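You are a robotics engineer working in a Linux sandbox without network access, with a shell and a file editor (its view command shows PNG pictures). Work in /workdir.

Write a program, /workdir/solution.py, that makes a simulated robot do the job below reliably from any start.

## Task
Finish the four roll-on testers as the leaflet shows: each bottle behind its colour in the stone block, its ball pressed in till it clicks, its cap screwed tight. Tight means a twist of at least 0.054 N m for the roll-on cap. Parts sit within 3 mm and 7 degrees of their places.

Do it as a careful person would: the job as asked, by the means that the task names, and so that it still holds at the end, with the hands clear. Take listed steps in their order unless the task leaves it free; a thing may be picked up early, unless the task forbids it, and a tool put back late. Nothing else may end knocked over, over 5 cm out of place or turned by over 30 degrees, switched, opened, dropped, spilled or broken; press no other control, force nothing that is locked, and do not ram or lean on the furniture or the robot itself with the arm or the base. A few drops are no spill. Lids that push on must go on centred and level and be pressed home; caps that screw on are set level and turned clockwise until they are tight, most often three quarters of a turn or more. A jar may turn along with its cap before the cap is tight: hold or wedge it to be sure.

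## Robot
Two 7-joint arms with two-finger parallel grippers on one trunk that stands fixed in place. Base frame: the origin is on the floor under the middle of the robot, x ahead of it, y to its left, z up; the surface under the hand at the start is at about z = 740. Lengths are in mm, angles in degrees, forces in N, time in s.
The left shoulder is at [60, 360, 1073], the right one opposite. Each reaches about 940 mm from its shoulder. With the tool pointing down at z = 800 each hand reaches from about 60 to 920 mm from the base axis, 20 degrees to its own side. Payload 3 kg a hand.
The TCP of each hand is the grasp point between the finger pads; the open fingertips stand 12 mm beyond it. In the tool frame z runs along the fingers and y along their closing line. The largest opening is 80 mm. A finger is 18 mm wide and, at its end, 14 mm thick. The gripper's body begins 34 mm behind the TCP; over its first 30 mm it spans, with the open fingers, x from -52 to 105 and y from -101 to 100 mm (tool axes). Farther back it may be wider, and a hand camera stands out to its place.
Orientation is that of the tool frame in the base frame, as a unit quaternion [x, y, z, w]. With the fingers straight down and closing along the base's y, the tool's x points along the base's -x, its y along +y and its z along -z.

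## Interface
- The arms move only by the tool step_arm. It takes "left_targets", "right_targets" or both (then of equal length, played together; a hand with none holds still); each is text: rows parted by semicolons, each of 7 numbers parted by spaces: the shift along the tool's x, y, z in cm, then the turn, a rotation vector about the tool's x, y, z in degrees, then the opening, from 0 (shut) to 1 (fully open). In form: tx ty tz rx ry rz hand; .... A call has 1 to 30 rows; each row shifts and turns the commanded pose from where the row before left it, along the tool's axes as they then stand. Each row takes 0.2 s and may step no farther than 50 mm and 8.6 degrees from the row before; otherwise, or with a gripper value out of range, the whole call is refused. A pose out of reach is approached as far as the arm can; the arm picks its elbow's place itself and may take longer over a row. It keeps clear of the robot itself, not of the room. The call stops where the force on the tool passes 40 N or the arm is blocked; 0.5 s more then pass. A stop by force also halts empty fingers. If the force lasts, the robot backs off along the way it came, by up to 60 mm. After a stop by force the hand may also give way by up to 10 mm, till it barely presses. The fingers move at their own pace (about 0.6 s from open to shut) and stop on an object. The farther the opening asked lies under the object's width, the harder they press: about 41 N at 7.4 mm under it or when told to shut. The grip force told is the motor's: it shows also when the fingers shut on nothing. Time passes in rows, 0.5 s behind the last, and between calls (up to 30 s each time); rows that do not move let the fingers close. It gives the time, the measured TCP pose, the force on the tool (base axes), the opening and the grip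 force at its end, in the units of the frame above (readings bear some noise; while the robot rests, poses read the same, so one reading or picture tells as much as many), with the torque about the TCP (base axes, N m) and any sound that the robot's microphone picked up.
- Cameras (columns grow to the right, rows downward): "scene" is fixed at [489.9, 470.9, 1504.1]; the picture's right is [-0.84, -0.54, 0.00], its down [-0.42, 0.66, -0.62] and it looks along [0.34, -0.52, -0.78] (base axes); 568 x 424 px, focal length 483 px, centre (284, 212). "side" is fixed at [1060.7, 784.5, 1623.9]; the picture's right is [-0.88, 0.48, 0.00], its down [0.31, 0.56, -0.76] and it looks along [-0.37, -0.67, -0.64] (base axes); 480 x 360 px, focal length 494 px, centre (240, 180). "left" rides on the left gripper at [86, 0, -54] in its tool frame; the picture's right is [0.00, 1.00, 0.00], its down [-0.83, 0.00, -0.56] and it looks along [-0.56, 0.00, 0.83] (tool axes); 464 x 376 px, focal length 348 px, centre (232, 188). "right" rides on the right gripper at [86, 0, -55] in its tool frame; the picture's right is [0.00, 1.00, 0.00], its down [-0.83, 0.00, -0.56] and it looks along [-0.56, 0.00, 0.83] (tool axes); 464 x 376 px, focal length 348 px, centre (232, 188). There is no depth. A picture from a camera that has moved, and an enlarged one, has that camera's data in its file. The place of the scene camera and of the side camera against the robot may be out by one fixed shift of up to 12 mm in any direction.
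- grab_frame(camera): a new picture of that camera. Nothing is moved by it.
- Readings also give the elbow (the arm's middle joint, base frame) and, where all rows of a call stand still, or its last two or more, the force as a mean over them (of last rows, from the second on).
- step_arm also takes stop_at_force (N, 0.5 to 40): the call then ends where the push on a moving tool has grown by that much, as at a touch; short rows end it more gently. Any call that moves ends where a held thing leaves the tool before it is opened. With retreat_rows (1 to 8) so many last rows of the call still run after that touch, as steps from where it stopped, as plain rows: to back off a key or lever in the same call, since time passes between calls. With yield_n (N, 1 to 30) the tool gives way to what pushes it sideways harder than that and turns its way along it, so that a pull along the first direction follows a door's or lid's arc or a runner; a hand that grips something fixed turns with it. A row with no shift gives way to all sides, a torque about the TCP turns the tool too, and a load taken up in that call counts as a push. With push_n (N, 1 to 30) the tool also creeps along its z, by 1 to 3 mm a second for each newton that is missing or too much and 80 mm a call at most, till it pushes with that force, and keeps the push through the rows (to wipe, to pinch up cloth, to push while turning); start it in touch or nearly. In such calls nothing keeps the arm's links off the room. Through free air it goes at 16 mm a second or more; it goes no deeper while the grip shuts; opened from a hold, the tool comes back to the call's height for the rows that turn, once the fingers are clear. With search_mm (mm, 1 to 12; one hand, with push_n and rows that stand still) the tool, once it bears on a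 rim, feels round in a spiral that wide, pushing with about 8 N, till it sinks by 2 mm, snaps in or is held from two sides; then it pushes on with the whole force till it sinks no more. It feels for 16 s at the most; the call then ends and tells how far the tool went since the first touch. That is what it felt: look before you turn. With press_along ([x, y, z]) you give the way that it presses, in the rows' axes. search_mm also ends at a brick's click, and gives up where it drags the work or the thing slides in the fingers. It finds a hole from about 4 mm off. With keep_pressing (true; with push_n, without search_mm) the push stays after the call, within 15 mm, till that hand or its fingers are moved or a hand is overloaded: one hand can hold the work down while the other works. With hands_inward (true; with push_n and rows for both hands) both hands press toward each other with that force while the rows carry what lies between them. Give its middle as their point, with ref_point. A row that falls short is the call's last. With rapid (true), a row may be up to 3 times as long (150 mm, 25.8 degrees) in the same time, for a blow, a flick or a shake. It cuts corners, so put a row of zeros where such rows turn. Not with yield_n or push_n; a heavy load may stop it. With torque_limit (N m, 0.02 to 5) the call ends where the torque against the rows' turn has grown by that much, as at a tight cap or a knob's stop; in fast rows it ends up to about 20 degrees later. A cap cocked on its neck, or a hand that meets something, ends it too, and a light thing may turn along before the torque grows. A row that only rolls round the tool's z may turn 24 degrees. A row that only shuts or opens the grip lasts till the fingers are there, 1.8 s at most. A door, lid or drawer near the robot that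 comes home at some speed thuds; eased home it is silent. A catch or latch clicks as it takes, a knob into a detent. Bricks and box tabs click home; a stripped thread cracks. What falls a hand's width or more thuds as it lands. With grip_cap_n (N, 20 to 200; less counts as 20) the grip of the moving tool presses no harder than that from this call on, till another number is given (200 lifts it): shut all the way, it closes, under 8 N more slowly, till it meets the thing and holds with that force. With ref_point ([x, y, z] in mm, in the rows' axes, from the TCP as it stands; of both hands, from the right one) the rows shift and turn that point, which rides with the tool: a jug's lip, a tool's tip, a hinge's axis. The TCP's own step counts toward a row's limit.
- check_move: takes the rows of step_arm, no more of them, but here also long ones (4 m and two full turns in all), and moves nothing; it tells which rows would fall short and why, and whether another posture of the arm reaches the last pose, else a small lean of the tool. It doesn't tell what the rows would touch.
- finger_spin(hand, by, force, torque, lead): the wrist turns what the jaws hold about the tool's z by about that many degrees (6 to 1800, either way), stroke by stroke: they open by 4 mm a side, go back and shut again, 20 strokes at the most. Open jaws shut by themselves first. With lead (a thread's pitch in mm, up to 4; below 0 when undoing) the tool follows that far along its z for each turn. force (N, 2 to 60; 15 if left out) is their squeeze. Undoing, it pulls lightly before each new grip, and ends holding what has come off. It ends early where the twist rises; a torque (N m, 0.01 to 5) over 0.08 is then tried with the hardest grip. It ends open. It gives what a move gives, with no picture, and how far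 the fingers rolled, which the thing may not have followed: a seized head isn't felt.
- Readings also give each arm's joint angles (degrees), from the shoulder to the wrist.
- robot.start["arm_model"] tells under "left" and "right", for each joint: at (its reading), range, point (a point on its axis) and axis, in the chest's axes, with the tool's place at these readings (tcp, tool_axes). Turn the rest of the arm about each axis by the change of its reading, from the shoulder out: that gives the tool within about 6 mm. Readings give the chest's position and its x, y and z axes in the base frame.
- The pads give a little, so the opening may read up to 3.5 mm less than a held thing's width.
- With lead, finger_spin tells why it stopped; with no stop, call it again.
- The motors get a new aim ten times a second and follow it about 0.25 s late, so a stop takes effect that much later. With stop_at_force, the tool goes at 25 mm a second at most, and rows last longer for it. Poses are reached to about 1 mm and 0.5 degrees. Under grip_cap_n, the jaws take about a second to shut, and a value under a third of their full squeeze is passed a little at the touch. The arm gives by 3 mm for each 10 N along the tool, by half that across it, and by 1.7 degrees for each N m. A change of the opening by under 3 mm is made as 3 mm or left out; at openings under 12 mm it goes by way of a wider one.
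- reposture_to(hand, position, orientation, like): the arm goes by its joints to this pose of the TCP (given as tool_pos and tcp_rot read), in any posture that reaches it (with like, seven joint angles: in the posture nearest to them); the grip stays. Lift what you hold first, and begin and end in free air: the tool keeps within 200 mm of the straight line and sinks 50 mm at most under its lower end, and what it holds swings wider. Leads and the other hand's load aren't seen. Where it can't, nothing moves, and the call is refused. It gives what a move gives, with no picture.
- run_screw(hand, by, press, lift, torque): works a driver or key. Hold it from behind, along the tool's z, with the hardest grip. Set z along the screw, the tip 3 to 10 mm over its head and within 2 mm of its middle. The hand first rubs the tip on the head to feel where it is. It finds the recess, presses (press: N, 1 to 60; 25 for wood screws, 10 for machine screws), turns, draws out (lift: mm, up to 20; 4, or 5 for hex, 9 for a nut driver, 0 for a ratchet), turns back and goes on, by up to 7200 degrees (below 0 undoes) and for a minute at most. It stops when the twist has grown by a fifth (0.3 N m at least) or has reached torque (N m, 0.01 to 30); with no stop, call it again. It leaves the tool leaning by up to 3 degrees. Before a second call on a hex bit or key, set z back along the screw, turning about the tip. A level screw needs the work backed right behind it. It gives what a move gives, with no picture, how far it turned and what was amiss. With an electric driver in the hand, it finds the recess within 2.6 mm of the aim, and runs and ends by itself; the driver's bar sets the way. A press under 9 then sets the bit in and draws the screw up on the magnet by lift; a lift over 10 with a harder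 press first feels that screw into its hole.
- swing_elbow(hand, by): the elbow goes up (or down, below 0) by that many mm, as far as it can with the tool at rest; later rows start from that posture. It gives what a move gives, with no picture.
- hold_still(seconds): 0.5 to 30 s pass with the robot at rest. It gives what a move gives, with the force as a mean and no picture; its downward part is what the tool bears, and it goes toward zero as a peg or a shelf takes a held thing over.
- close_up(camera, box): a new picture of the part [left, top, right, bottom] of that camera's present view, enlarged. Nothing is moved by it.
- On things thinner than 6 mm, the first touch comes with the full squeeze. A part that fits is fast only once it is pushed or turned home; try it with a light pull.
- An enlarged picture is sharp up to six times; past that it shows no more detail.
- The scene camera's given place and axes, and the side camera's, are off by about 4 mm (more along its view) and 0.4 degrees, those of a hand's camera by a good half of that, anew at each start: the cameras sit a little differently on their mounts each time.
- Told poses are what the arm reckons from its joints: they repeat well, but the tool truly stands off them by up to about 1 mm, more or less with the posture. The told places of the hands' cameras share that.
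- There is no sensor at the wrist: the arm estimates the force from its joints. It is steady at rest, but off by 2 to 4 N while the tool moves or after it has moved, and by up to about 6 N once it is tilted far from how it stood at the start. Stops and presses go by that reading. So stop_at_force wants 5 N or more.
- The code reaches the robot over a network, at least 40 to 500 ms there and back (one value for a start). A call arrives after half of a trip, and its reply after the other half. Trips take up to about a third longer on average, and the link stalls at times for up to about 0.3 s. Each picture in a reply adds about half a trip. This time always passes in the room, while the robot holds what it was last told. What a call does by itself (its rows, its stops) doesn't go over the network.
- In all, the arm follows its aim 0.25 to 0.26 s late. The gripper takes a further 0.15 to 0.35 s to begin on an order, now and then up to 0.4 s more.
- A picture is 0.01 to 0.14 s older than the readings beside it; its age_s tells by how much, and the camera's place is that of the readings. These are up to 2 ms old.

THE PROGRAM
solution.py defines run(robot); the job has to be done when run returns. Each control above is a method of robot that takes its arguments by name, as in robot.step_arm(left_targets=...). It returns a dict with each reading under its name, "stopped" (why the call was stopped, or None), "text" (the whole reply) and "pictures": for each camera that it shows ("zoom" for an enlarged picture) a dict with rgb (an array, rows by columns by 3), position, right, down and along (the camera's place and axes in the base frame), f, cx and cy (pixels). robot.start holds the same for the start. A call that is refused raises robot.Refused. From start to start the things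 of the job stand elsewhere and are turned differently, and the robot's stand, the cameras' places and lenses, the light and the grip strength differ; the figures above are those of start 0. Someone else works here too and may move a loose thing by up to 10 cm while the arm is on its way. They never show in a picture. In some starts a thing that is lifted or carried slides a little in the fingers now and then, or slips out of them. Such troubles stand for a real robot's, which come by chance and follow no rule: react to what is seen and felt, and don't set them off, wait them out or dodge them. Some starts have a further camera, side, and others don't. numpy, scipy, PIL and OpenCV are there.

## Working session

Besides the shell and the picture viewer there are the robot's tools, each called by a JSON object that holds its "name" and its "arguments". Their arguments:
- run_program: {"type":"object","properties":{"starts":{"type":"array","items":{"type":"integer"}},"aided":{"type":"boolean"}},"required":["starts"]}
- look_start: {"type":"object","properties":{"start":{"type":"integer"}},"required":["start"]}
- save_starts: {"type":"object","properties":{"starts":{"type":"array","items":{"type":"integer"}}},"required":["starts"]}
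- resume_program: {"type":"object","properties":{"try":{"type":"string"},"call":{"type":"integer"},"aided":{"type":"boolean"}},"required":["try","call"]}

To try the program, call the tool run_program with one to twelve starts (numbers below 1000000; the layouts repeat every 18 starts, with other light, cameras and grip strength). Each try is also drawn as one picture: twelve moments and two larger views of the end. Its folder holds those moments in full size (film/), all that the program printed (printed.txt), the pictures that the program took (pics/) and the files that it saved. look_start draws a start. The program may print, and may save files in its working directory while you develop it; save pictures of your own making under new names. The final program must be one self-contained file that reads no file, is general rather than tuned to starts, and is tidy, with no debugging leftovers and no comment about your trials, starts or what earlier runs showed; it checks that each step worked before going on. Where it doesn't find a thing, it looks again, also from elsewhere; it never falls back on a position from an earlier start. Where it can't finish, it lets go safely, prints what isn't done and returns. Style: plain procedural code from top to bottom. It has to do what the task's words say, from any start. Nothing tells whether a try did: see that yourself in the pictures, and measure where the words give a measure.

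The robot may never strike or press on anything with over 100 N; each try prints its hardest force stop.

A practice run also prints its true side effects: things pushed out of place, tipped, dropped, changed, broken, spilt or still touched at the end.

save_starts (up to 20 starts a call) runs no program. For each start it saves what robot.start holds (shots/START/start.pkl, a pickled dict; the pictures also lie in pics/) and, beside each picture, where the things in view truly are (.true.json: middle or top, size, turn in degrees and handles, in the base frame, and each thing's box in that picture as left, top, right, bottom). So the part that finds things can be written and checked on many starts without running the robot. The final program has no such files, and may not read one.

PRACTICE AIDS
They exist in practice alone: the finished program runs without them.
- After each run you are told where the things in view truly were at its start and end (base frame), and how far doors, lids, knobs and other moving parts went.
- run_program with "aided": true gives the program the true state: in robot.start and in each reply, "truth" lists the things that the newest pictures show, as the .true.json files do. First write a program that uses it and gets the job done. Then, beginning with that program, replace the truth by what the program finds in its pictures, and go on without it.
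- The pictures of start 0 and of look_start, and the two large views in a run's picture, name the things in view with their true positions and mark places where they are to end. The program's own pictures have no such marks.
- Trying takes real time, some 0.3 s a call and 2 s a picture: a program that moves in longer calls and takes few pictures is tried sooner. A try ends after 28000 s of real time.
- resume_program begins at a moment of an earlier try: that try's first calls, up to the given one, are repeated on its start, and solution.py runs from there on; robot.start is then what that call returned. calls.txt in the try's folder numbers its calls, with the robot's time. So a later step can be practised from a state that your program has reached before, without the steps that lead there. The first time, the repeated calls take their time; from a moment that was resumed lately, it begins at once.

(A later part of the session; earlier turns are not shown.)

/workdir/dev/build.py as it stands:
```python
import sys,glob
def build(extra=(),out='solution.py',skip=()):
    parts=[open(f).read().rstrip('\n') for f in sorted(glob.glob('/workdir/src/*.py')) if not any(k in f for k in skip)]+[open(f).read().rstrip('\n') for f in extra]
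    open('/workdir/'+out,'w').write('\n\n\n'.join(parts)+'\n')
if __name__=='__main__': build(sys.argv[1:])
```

```bash
cd /workdir; python3 dev/build.py; md5sum solution.py; grep -n "open(\|truth\|pickle\|INJ\|LOG" solution.py
```

```text
d723e89976742e942badbc0f6f132d4a  solution.py
```

{"name": "run_program", "arguments": {"starts": [36,37,38,39,40,41,42,43]}}

```text
start 36: the program ran to its end; ended at 1056 s after 622 calls; force stops 0; side effects: none; picture: runs/044_start36/film.png
truly, at the start (base frame, mm): stone tester block middle [747.0, -18.0, 754.0], turned 163.0 degrees; lavender roll-on bottle middle [591.0, 225.0, 775.0], turned -124.0 degrees; mint roll-on bottle middle [668.0, 86.0, 775.0], turned 167.0 degrees; calendula roll-on bottle middle [820.0, 173.0, 775.0], turned -43.0 degrees; rose roll-on bottle middle [677.0, 146.0, 775.0], turned -85.0 degrees; roller ball middle [794.0, -127.0, 765.0], turned -95.0 degrees; roll-on cap middle [729.0, -119.0, 754.0], turned -89.0 degrees; roller ball middle [790.0, -172.0, 765.0], turned -95.0 degrees; roll-on cap middle [715.0, -171.0, 754.0], turned -114.0 degrees; roller ball middle [786.0, -217.0, 765.0], turned -95.0 degrees; roll-on cap middle [602.0, 21.0, 750.0], turned -34.0 degrees; roller ball middle [783.0, -262.0, 765.0], turned -95.0 degrees; roll-on cap middle [575.0, -85.0, 750.0], turned -116.0 degrees; roller ball holder middle [788.0, -195.0, 751.0], turned -95.0 degrees
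truly, at the end (base frame, mm): stone tester block middle [747.0, -18.0, 754.0], turned 163.0 degrees; lavender roll-on bottle middle [810.0, -48.0, 785.0], turned 105.0 degrees; mint roll-on bottle middle [766.0, -34.0, 785.0], turned -140.0 degrees; calendula roll-on bottle middle [722.0, -21.0, 785.0], turned -171.0 degrees; rose roll-on bottle middle [678.0, -8.0, 785.0], turned 141.0 degrees; roller ball middle [810.0, -48.0, 823.0], turned 89.0 degrees; roll-on cap middle [810.0, -48.0, 824.0], turned 65.0 degrees; roller ball middle [766.0, -34.0, 823.0], turned -28.0 degrees; roll-on cap middle [766.0, -34.0, 824.0], turned -16.0 degrees; roller ball middle [722.0, -21.0, 823.0], turned 107.0 degrees; roll-on cap middle [722.0, -21.0, 824.0], turned 21.0 degrees; roller ball middle [678.0, -8.0, 823.0], turned 131.0 degrees; roll-on cap middle [678.0, -8.0, 824.0], turned 44.0 degrees
All four testers are finished.

start 37: the program ran to its end; ended at 1160 s after 671 calls; force stops 0; side effects: none; picture: runs/044_start37/film.png
truly, at the start (base frame, mm): stone tester block middle [611.0, 34.0, 754.0], turned 65.0 degrees; lavender roll-on bottle middle [487.0, 150.0, 775.0], turned -132.0 degrees; mint roll-on bottle middle [681.0, 226.0, 775.0], turned -98.0 degrees; calendula roll-on bottle middle [539.0, 206.0, 775.0], turned 115.0 degrees; rose roll-on bottle middle [630.0, 212.0, 775.0], turned -50.0 degrees; roller ball middle [680.0, -151.0, 765.0], turned -86.0 degrees; roll-on cap middle [545.0, -102.0, 754.0], turned -96.0 degrees; roller ball middle [683.0, -196.0, 765.0], turned -86.0 degrees; roll-on cap middle [651.0, -97.0, 754.0], turned -78.0 degrees; roller ball middle [686.0, -241.0, 765.0], turned -86.0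 degrees; roll-on cap middle [504.0, -39.0, 750.0], turned -6.0 degrees; roller ball middle [688.0, -286.0, 765.0], turned -86.0 degrees; roll-on cap middle [598.0, -152.0, 750.0], turned -62.0 degrees; roll-on tester leaflet middle [827.0, 86.0, 873.0], turned -90.0 degrees; roller ball holder middle [684.0, -218.0, 751.0], turned -86.0 degrees; nettle dropper bottle middle [596.0, 561.0, 791.0], turned -112.0 degrees
truly, at the end (base frame, mm): stone tester block middle [611.0, 34.0, 754.0], turned 65.0 degrees; lavender roll-on bottle middle [572.0, -24.0, 785.0], turned 67.0 degrees; mint roll-on bottle middle [592.0, 17.0, 785.0], turned 28.0 degrees; calendula roll-on bottle middle [611.0, 59.0, 785.0], turned 165.0 degrees; rose roll-on bottle middle [631.0, 101.0, 785.0], turned 153.0 degrees; roll-on cap middle [572.0, -24.0, 824.0], turned 162.0 degrees; roll-on cap middle [592.0, 17.0, 824.0], turned 48.0 degrees; roll-on cap middle [611.0, 59.0, 824.0], turned -170.0 degrees; roller ball middle [631.0, 101.0, 823.0], turned 163.0 degrees; roll-on cap middle [631.0, 101.0, 824.0], turned -130.0 degrees; sage spray bottle middle [530.0, 561.0, 786.0], turned -90.0 degrees; nettle dropper bottle middle [596.0, 561.0, 791.0], turned -112.0 degrees; cayenne pill bottle middle [530.0, 627.0, 775.0], turned -101.0 degrees; roller ball holder middle [684.0, -217.0, 751.0], turned -86.0 degrees; ginger pill bottle middle [662.0, 561.0, 775.0], turned -79.0 degrees; hawthorn spray bottle middle [596.0, 627.0, 786.0], turned -68.0 degrees
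pink tester, cap: the cap is not where it was seen
All four testers are finished.

start 38: the program ran to its end; ended at 1085 s after 639 calls; force stops 0; side effects: none; picture: runs/044_start38/film.png
truly, at the start (base frame, mm): stone tester block middle [659.0, -34.0, 754.0], turned 10.0 degrees; lavender roll-on bottle middle [692.0, 174.0, 775.0], turned -111.0 degrees; mint roll-on bottle middle [691.0, 81.0, 775.0], turned -100.0 degrees; calendula roll-on bottle middle [549.0, 161.0, 775.0], turned -78.0 degrees; rose roll-on bottle middle [685.0, 238.0, 775.0], turned -58.0 degrees; roller ball middle [736.0, -173.0, 765.0], turned -91.0 degrees; roll-on cap middle [606.0, -113.0, 754.0], turned -86.0 degrees; roller ball middle [735.0, -218.0, 765.0], turned -91.0 degrees; roll-on cap middle [558.0, -170.0, 754.0], turned -69.0 degrees; roller ball middle [734.0, -263.0, 765.0], turned -91.0 degrees; roll-on cap middle [481.0, -152.0, 750.0], turned 99.0 degrees; roller ball middle [733.0, -308.0, 765.0], turned -91.0 degrees; roll-on cap middle [677.0, -185.0, 754.0], turned -117.0 degrees; roller ball holder middle [735.0, -241.0, 751.0], turned -91.0 degrees
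truly, at the end (base frame, mm): stone tester block middle [659.0, -35.0, 754.0], turned 9.0 degrees; lavender roll-on bottle middle [589.0, -36.0, 785.0], turned 137.0 degrees; mint roll-on bottle middle [635.0, -28.0, 785.0], turned 158.0 degrees; calendula roll-on bottle middle [680.0, -21.0, 785.0], turned 164.0 degrees; rose roll-on bottle middle [725.0, -13.0, 785.0], turned -153.0 degrees; roller ball middle [589.0, -36.0, 823.0], turned 128.0 degrees; roll-on cap middle [589.0, -36.0, 824.0], turned 86.0 degrees; roller ball middle [635.0, -28.0, 823.0], turned 152.0 degrees; roll-on cap middle [635.0, -28.0, 824.0], turned 166.0 degrees; roller ball middle [680.0, -21.0, 823.0], turned 137.0 degrees; roll-on cap middle [725.0, -13.0, 824.0], turned -19.0 degrees; roller ball middle [725.0, -13.0, 823.0], turned 158.0 degrees; roll-on cap middle [680.0, -21.0, 824.0], turned 109.0 degrees; sage spray bottle middle [580.0, 511.0, 786.0], turned -90.0 degrees; nettle dropper bottle middle [646.0, 511.0, 791.0], turned -112.0 degrees
green tester, cap: the cap is not where it was seen
All four testers are finished.

start 39: the program ran to its end; ended at 1259 s after 680 calls; force stops 0; side effects: none; picture: runs/044_start39/film.png
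truly, at the start (base frame, mm): stone tester block middle [572.0, 5.0, 754.0], turned 4.0 degrees; lavender roll-on bottle middle [638.0, 323.0, 775.0], turned -96.0 degrees; mint roll-on bottle middle [650.0, 110.0, 775.0], turned -90.0 degrees; calendula roll-on bottle middle [520.0, 137.0, 775.0], turned -43.0 degrees; rose roll-on bottle middle [657.0, 240.0, 775.0], turned 67.0 degrees; roller ball middle [683.0, -74.0, 765.0], turned -92.0 degrees; roll-on cap middle [619.0, -102.0, 754.0], turned -68.0 degrees; roller ball middle [682.0, -119.0, 765.0], turned -92.0 degrees; roll-on cap middle [577.0, -95.0, 754.0], turned -96.0 degrees; roller ball middle [681.0, -164.0, 765.0], turned -92.0 degrees; roll-on cap middle [495.0, -129.0, 754.0], turned -100.0 degrees; roller ball middle [679.0, -209.0, 765.0], turned -92.0 degrees; roll-on cap middle [540.0, -207.0, 750.0], turned -110.0 degrees; roller ball holder middle [681.0, -141.0, 751.0], turned -92.0 degrees; roll-on tester leaflet middle [853.0, 77.0, 873.0], turned -96.0 degrees
truly, at the end (base frame, mm): stone tester block middle [572.0, 6.0, 754.0], turned 4.0 degrees; lavender roll-on bottle middle [502.0, 11.0, 785.0], turned 150.0 degrees; mint roll-on bottle middle [548.0, 14.0, 785.0], turned 141.0 degrees; calendula roll-on bottle middle [594.0, 17.0, 785.0], turned -141.0 degrees; rose roll-on bottle middle [640.0, 20.0, 785.0], turned -63.0 degrees; roll-on cap middle [548.0, 14.0, 824.0], turned 179.0 degrees; roller ball middle [594.0, 17.0, 823.0], turned 152.0 degrees; roll-on cap middle [502.0, 11.0, 824.0], turned 45.0 degrees; roll-on cap middle [594.0, 17.0, 824.0], turned 162.0 degrees; roll-on cap middle [640.0, 20.0, 824.0], turned -50.0 degrees; sage spray bottle middle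 [530.0, 561.0, 786.0], turned -90.0 degrees; nettle dropper bottle middle [596.0, 561.0, 791.0], turned -112.0 degrees; cayenne pill bottle middle [530.0, 627.0, 775.0], turned -101.0 degrees; ginger pill bottle middle [662.0, 561.0, 775.0], turned -79.0 degrees; hawthorn spray bottle middle [596.0, 627.0, 786.0], turned -68.0 degrees
green tester, ball: the ball does not go into its place
orange tester, cap: the cap is not where it was seen
All four testers are finished.

start 40: the program ran to its end; ended at 1018 s after 578 calls; force stops 0; side effects: none; picture: runs/044_start40/film.png
truly, at the start (base frame, mm): stone tester block middle [642.0, 69.0, 754.0], turned -63.0 degrees; lavender roll-on bottle middle [535.0, 261.0, 775.0], turned -96.0 degrees; mint roll-on bottle middle [765.0, 143.0, 775.0], turned -107.0 degrees; calendula roll-on bottle middle [512.0, 87.0, 775.0], turned -65.0 degrees; rose roll-on bottle middle [557.0, 308.0, 775.0], turned -22.0 degrees; roller ball middle [768.0, -92.0, 765.0], turned -87.0 degrees; roll-on cap middle [526.0, 18.0, 754.0], turned -77.0 degrees; roller ball middle [770.0, -137.0, 765.0], turned -87.0 degrees; roll-on cap middle [672.0, -165.0, 754.0], turned -60.0 degrees; roller ball middle [773.0, -181.0, 765.0], turned -87.0 degrees; roll-on cap middle [599.0, -124.0, 750.0], turned -92.0 degrees; roller ball middle [776.0, -226.0, 765.0], turned -87.0 degrees; roll-on cap middle [503.0, -104.0, 754.0], turned -61.0 degrees; nettle dropper bottle middle [596.0, 561.0, 791.0], turned -112.0 degrees; sage spray bottle middle [530.0, 561.0, 786.0], turned -90.0 degrees; ginger pill bottle middle [662.0, 561.0, 775.0], turned -79.0 degrees
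truly, at the end (base frame, mm): stone tester block middle [643.0, 69.0, 754.0], turned -63.0 degrees; lavender roll-on bottle middle [620.0, 136.0, 785.0], turned 65.0 degrees; mint roll-on bottle middle [641.0, 94.0, 785.0], turned 119.0 degrees; calendula roll-on bottle middle [662.0, 53.0, 785.0], turned 164.0 degrees; rose roll-on bottle middle [683.0, 12.0, 785.0], turned -160.0 degrees; roller ball middle [620.0, 136.0, 823.0], turned 165.0 degrees; roll-on cap middle [620.0, 136.0, 824.0], turned 160.0 degrees; roller ball middle [641.0, 94.0, 823.0], turned 154.0 degrees; roll-on cap middle [662.0, 53.0, 824.0], turned 166.0 degrees; roller ball middle [662.0, 53.0, 823.0], turned 172.0 degrees; roll-on cap middle [683.0, 12.0, 824.0], turned 179.0 degrees; roller ball middle [683.0, 12.0, 823.0], turned 136.0 degrees; roll-on cap middle [641.0, 94.0, 824.0], turned -178.0 degrees; sage spray bottle middle [530.0, 561.0, 786.0], turned -90.0 degrees; nettle dropper bottle middle [596.0, 561.0, 791.0], turned -112.0 degrees; cayenne pill bottle middle [530.0, 627.0, 775.0], turned -101.0 degrees
orange tester, cap: the cap is not where it was seen
All four testers are finished.

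start 41: the program ran to its end; ended at 1193 s after 587 calls; force stops 0; side effects: none; picture: runs/044_start41/film.png
truly, at the start (base frame, mm): stone tester block middle [572.0, 31.0, 754.0], turned 159.0 degrees; lavender roll-on bottle middle [535.0, 312.0, 775.0], turned -154.0 degrees; mint roll-on bottle middle [666.0, 190.0, 775.0], turned 96.0 degrees; calendula roll-on bottle middle [635.0, 150.0, 775.0], turned -78.0 degrees; rose roll-on bottle middle [752.0, 156.0, 775.0], turned -51.0 degrees; roller ball middle [781.0, -8.0, 765.0], turned -93.0 degrees; roll-on cap middle [720.0, 14.0, 754.0], turned -95.0 degrees; roller ball middle [779.0, -53.0, 765.0], turned -93.0 degrees; roll-on cap middle [672.0, -165.0, 754.0], turned -120.0 degrees; roller ball middle [777.0, -98.0, 765.0], turned -93.0 degrees; roll-on cap middle [540.0, -125.0, 754.0], turned -84.0 degrees; roller ball middle [775.0, -143.0, 765.0], turned -93.0 degrees; roll-on cap middle [705.0, -245.0, 750.0], turned 160.0 degrees; roller ball holder middle [778.0, -76.0, 751.0], turned -93.0 degrees; roll-on tester leaflet middle [952.0, 32.0, 873.0], turned -94.0 degrees
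truly, at the end (base frame, mm): stone tester block middle [572.0, 31.0, 754.0], turned 159.0 degrees; lavender roll-on bottle middle [633.0, -3.0, 785.0], turned 84.0 degrees; mint roll-on bottle middle [589.0, 13.0, 785.0], turned -78.0 degrees; calendula roll-on bottle middle [547.0, 29.0, 785.0], turned 30.0 degrees; rose roll-on bottle middle [504.0, 46.0, 785.0], turned -164.0 degrees; roll-on cap middle [633.0, -3.0, 824.0], turned -94.0 degrees; roller ball middle [589.0, 13.0, 823.0], turned 108.0 degrees; roll-on cap middle [547.0, 29.0, 824.0], turned -8.0 degrees; roll-on cap middle [589.0, 13.0, 824.0], turned 148.0 degrees; roller ball middle [504.0, 46.0, 823.0], turned 155.0 degrees; roll-on cap middle [504.0, 46.0, 824.0], turned 35.0 degrees; sage spray bottle middle [530.0, 561.0, 786.0], turned -90.0 degrees; nettle dropper bottle middle [596.0, 561.0, 791.0], turned -112.0 degrees; cayenne pill bottle middle [530.0, 627.0, 775.0], turned -101.0 degrees; ginger pill bottle middle [662.0, 561.0, 775.0], turned -79.0 degrees; hawthorn spray bottle middle [596.0, 627.0, 786.0], turned -68.0 degrees
All four testers are finished.

start 42: the program ran to its end; ended at 1098 s after 628 calls; force stops 0; side effects: none; picture: runs/044_start42/film.png
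truly, at the start (base frame, mm): stone tester block middle [588.0, 26.0, 754.0], turned -68.0 degrees; lavender roll-on bottle middle [468.0, 246.0, 775.0], turned -152.0 degrees; mint roll-on bottle middle [678.0, 199.0, 775.0], turned -123.0 degrees; calendula roll-on bottle middle [589.0, 158.0, 775.0], turned -95.0 degrees; rose roll-on bottle middle [559.0, 237.0, 775.0], turned -38.0 degrees; roller ball middle [697.0, -76.0, 765.0], turned -84.0 degrees; roll-on cap middle [513.0, -119.0, 754.0], turned -90.0 degrees; roller ball middle [701.0, -120.0, 765.0], turned -84.0 degrees; roll-on cap middle [511.0, -187.0, 750.0], turned 3.0 degrees; roller ball middle [706.0, -165.0, 765.0], turned -84.0 degrees; roll-on cap middle [443.0, -97.0, 750.0], turned -106.0 degrees; roller ball middle [711.0, -210.0, 765.0], turned -84.0 degrees; roll-on cap middle [560.0, -221.0, 754.0], turned -115.0 degrees; roller ball holder middle [704.0, -143.0, 751.0], turned -84.0 degrees; roll-on tester leaflet middle [862.0, 79.0, 873.0], turned -94.0 degrees; nettle dropper bottle middle [596.0, 561.0, 791.0], turned -112.0 degrees
truly, at the end (base frame, mm): stone tester block middle [588.0, 26.0, 754.0], turned -68.0 degrees; lavender roll-on bottle middle [571.0, 94.0, 785.0], turned 65.0 degrees; mint roll-on bottle middle [588.0, 51.0, 785.0], turned -33.0 degrees; calendula roll-on bottle middle [606.0, 8.0, 785.0], turned 169.0 degrees; rose roll-on bottle middle [624.0, -34.0, 785.0], turned 171.0 degrees; roller ball middle [571.0, 94.0, 823.0], turned -137.0 degrees; roll-on cap middle [571.0, 94.0, 824.0], turned 142.0 degrees; roller ball middle [588.0, 51.0, 823.0], turned -21.0 degrees; roll-on cap middle [624.0, -34.0, 824.0], turned 164.0 degrees; roller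 ball middle [606.0, 8.0, 823.0], turned 179.0 degrees; roll-on cap middle [606.0, 8.0, 824.0], turned 95.0 degrees; roller ball middle [624.0, -34.0, 823.0], turned 111.0 degrees; roll-on cap middle [588.0, 51.0, 824.0], turned -24.0 degrees; sage spray bottle middle [530.0, 561.0, 786.0], turned -90.0 degrees; nettle dropper bottle middle [596.0, 561.0, 791.0], turned -112.0 degrees; cayenne pill bottle middle [530.0, 627.0, 775.0], turned -101.0 degrees
All four testers are finished.

start 43: the program ran to its end; ended at 1081 s after 613 calls; force stops 0; side effects: none; picture: runs/044_start43/film.png
truly, at the start (base frame, mm): stone tester block middle [598.0, 65.0, 754.0], turned -20.0 degrees; lavender roll-on bottle middle [483.0, 232.0, 775.0], turned -142.0 degrees; mint roll-on bottle middle [620.0, 238.0, 775.0], turned -95.0 degrees; calendula roll-on bottle middle [680.0, 223.0, 775.0], turned -52.0 degrees; rose roll-on bottle middle [702.0, 334.0, 775.0], turned 87.0 degrees; roller ball middle [678.0, -162.0, 765.0], turned -91.0 degrees; roll-on cap middle [637.0, -110.0, 750.0], turned 95.0 degrees; roller ball middle [677.0, -207.0, 765.0], turned -91.0 degrees; roll-on cap middle [688.0, -45.0, 754.0], turned -77.0 degrees; roller ball middle [677.0, -252.0, 765.0], turned -91.0 degrees; roll-on cap middle [503.0, -53.0, 754.0], turned -80.0 degrees; roller ball middle [676.0, -297.0, 765.0], turned -91.0 degrees; roll-on cap middle [459.0, -186.0, 754.0], turned -87.0 degrees; roller ball holder middle [677.0, -230.0, 751.0], turned -91.0 degrees; roll-on tester leaflet middle [852.0, 46.0, 873.0], turned -94.0 degrees
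truly, at the end (base frame, mm): stone tester block middle [598.0, 65.0, 754.0], turned -20.0 degrees; lavender roll-on bottle middle [537.0, 98.0, 785.0], turned 86.0 degrees; mint roll-on bottle middle [580.0, 83.0, 785.0], turned 115.0 degrees; calendula roll-on bottle middle [623.0, 67.0, 785.0], turned 61.0 degrees; rose roll-on bottle middle [667.0, 51.0, 785.0], turned -169.0 degrees; roller ball middle [537.0, 98.0, 823.0], turned 93.0 degrees; roll-on cap middle [667.0, 51.0, 824.0], turned 28.0 degrees; roller ball middle [580.0, 83.0, 823.0], turned 104.0 degrees; roll-on cap middle [580.0, 83.0, 824.0], turned -153.0 degrees; roller ball middle [623.0, 67.0, 823.0], turned -22.0 degrees; roll-on cap middle [537.0, 98.0, 824.0], turned 148.0 degrees; roller ball middle [667.0, 51.0, 823.0], turned 13.0 degrees; roll-on cap middle [623.0, 67.0, 824.0], turned 71.0 degrees; roller ball holder middle [677.0, -230.0, 751.0], turned -91.0 degrees
All four testers are finished.
```

View /workdir/runs/044_start39/film.png

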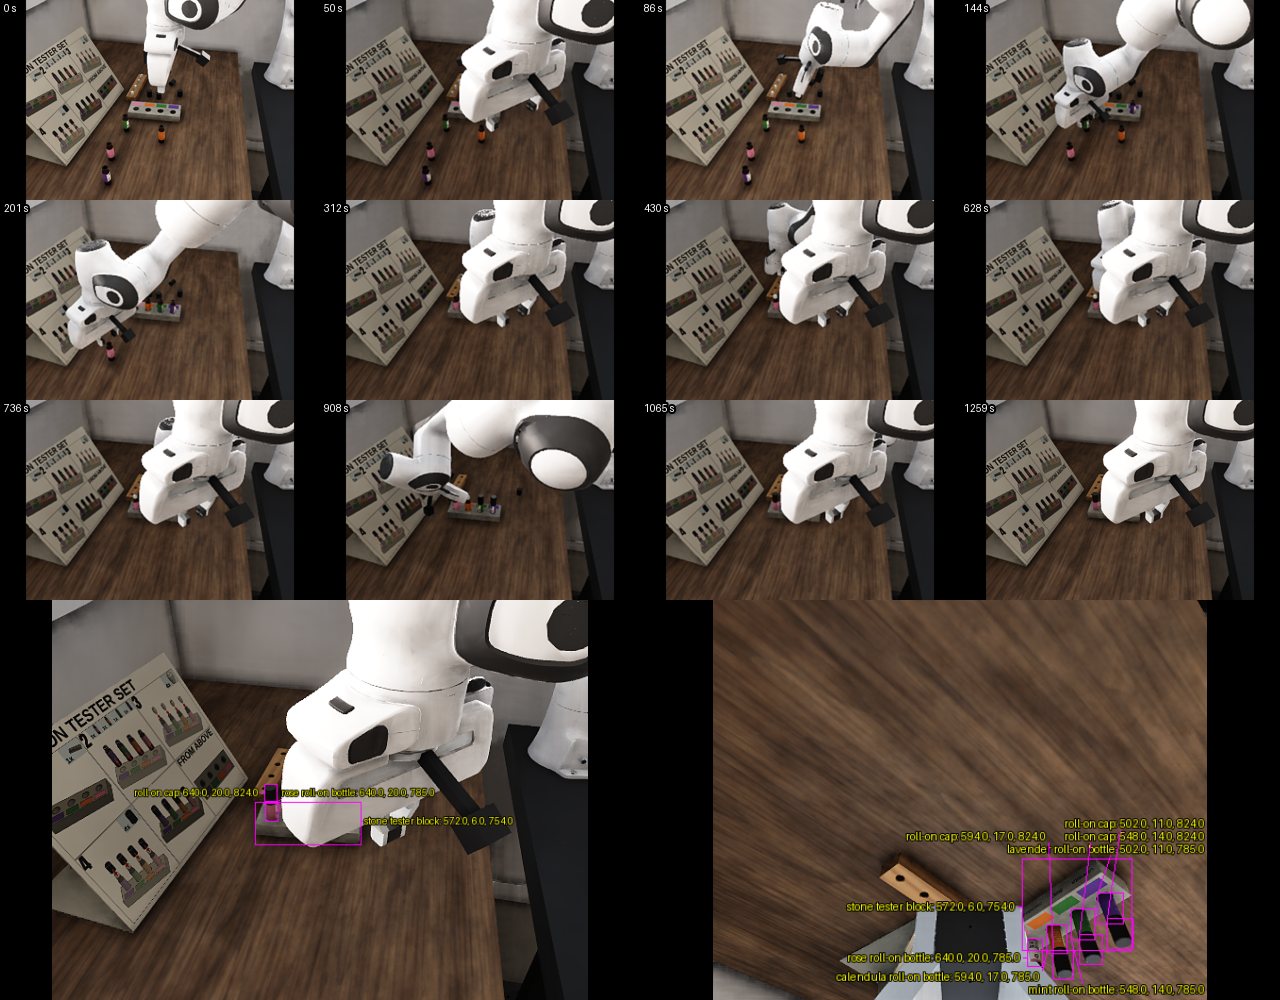

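```bash
cd /workdir; ls runs/044_start39 runs/044_start39/film; ls runs/044_start39/pics | grep png | tr '\n' ' '; echo; sed -n '130,260p' runs/044_start39/calls.txt | awk '{printf "%s:%s(%s) ", $1,$4,$2}'
```

```text
runs/044_start39:
calls.txt
film
film.png
pics
printed.txt
solution.py

runs/044_start39/film:
00_0s.png
01_50s.png
02_86s.png
03_144s.png
04_201s.png
05_312s.png
06_430s.png
07_628s.png
08_736s.png
09_908s.png
10_1065s.png
11_1259s.png
000_left.png 000_right.png 000_scene.png 000_side.png 004_left.png 008_left.png 011_left.png 017_right.png 023_right.png 026_right.png 033_right.png 039_right.png 042_right.png 046_right.png 052_right.png 055_right.png 066_left.png 072_left.png 075_left.png 079_left.png 085_left.png 088_left.png 095_left.png 105_left.png 117_left.png 121_left.png 128_left.png 138_left.png 142_left.png 149_left.png 160_left.png 164_left.png 171_left.png 181_left.png 186_right.png 193_right.png 202_right.png 206_right.png 213_right.png 225_right.png 235_right.png 247_right.png 256_right.png 259_right.png 262_right.png 265_left.png 268_left.png 271_left.png 275_left.png 283_left.png 292_left.png 299_right.png 307_right.png 316_right.png 319_right.png 326_right.png 334_right.png 338_right.png 339_zoom.png 347_right.png 361_right.png 389_right.png 398_right.png 408_right.png 417_right.png 429_right.png 486_right.png 502_right.png 511_right.png 515_right.png 518_right.png 521_right.png 525_left.png 528_left.png 531_left.png 537_right.png 538_zoom.png 545_left.png 564_left.png 575_left.png 588_left.png 614_left.png 625_left.png 633_right.png 638_right.png 641_right.png 645_right.png 651_right.png 661_right.png 717_right.png 733_right.png 
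130:step_arm(192.1) 131:step_arm(193.0) 132:step_arm(194.2) 133:grab_frame(194.4) 134:check_move(198.0) 135:step_arm(200.6) 136:grab_frame(200.8) 137:step_arm(202.2) 138:step_arm(205.9) 139:step_arm(207.7) 140:step_arm(208.8) 141:step_arm(211.5) 142:grab_frame(211.7) 143:step_arm(214.4) 144:step_arm(215.5) 145:step_arm(218.3) 146:step_arm(220.0) 147:step_arm(221.8) 148:step_arm(223.3) 149:step_arm(224.2) 150:step_arm(225.4) 151:grab_frame(225.6) 152:step_arm(232.7) 153:check_move(233.0) 154:step_arm(236.3) 155:grab_frame(236.5) 156:step_arm(237.9) 157:step_arm(239.1) 158:step_arm(241.8) 159:step_arm(243.5) 160:step_arm(244.7) 161:step_arm(247.2) 162:grab_frame(247.4) 163:step_arm(249.7) 164:step_arm(252.0) 165:step_arm(253.7) 166:step_arm(255.4) 167:step_arm(257.1) 168:step_arm(258.1) 169:step_arm(259.2) 170:grab_frame(259.4) 171:check_move(263.0) 172:step_arm(265.8) 173:grab_frame(266.1) 174:step_arm(267.4) 175:step_arm(270.2) 176:step_arm(271.9) 177:step_arm(273.1) 178:step_arm(275.4) 179:step_arm(276.6) 180:grab_frame(276.8) 181:step_arm(279.0) 182:step_arm(280.6) 183:step_arm(281.9) 184:step_arm(283.7) 185:step_arm(284.8) 186:step_arm(287.1) 187:step_arm(288.8) 188:step_arm(290.5) 189:step_arm(291.9) 190:step_arm(293.0) 191:grab_frame(293.3) 192:step_arm(295.7) 193:step_arm(296.8) 194:step_arm(297.9) 195:step_arm(300.1) 196:step_arm(301.9) 197:step_arm(303.6) 198:step_arm(304.9) 199:step_arm(306.1) 200:grab_frame(306.3) 201:step_arm(308.6) 202:step_arm(309.7) 203:step_arm(310.8) 204:step_arm(312.5) 205:step_arm(314.3) 206:step_arm(316.0) 207:step_arm(317.7) 208:step_arm(319.1) 209:check_move(319.5) 210:step_arm(322.1) 211:grab_frame(322.3) 212:step_arm(323.8) 213:step_arm(326.2) 214:step_arm(327.8) 215:step_arm(328.9) 216:step_arm(330.8) 217:check_move(331.1) 218:step_arm(334.0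) 219:grab_frame(334.3) 220:check_move(334.8) 221:step_arm(336.5) 222:grab_frame(336.8) 223:check_move(337.2) 224:step_arm(339.4) 225:grab_frame(339.6) 226:check_move(340.1) 227:step_arm(342.5) 228:grab_frame(342.7) 229:check_move(343.2) 230:step_arm(345.1) 231:grab_frame(345.4) 232:check_move(345.9) 233:step_arm(348.1) 234:grab_frame(348.3) 235:check_move(353.2) 236:step_arm(355.9) 237:grab_frame(356.2) 238:step_arm(357.6) 239:step_arm(358.7) 240:step_arm(361.6) 241:step_arm(363.4) 242:step_arm(364.5) 243:step_arm(366.9) 244:grab_frame(367.1) 245:step_arm(369.4) 246:step_arm(370.6) 247:step_arm(372.7) 248:step_arm(374.5) 249:step_arm(376.2) 250:step_arm(378.0) 251:step_arm(378.9) 252:step_arm(380.0) 253:grab_frame(380.3) 254:step_arm(386.5) 255:check_move(386.8) 256:step_arm(388.4) 257:reposture_to(389.9) 258:step_arm(392.9) 259:grab_frame(393.1) 260:step_arm(394.5) 
```

```bash
cd /workdir/dev; cat > m2.py <<'EOF'
import sys,cv2,numpy as np
run=sys.argv[1]; cols=int(sys.argv[2]); x0,y0,x1,y1=map(int,sys.argv[3].split(',')); sc=float(sys.argv[4])
ims=[]
for n in sys.argv[5:]:
    im=cv2.imread(f'/workdir/runs/{run}/pics/{n}.png')[y0:y1,x0:x1]; im=cv2.resize(im,None,fx=sc,fy=sc,interpolation=cv2.INTER_CUBIC)
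    im=(255*(im/255.)**0.65).astype(np.uint8); cv2.putText(im,n,(4,16),0,0.5,(0,255,255),1); ims.append(im)
while len(ims)%cols: ims.append(0*ims[0])
cv2.imwrite('/workdir/view/a.png',np.vstack([np.hstack(ims[i:i+cols]) for i in range(0,len(ims),cols)]))
EOF
python3 m2.py 044_start39 4 152,110,312,330 2 193_right 206_right 213_right 225_right 235_right 247_right 256_right 307_right
```

```text
(no output)
```

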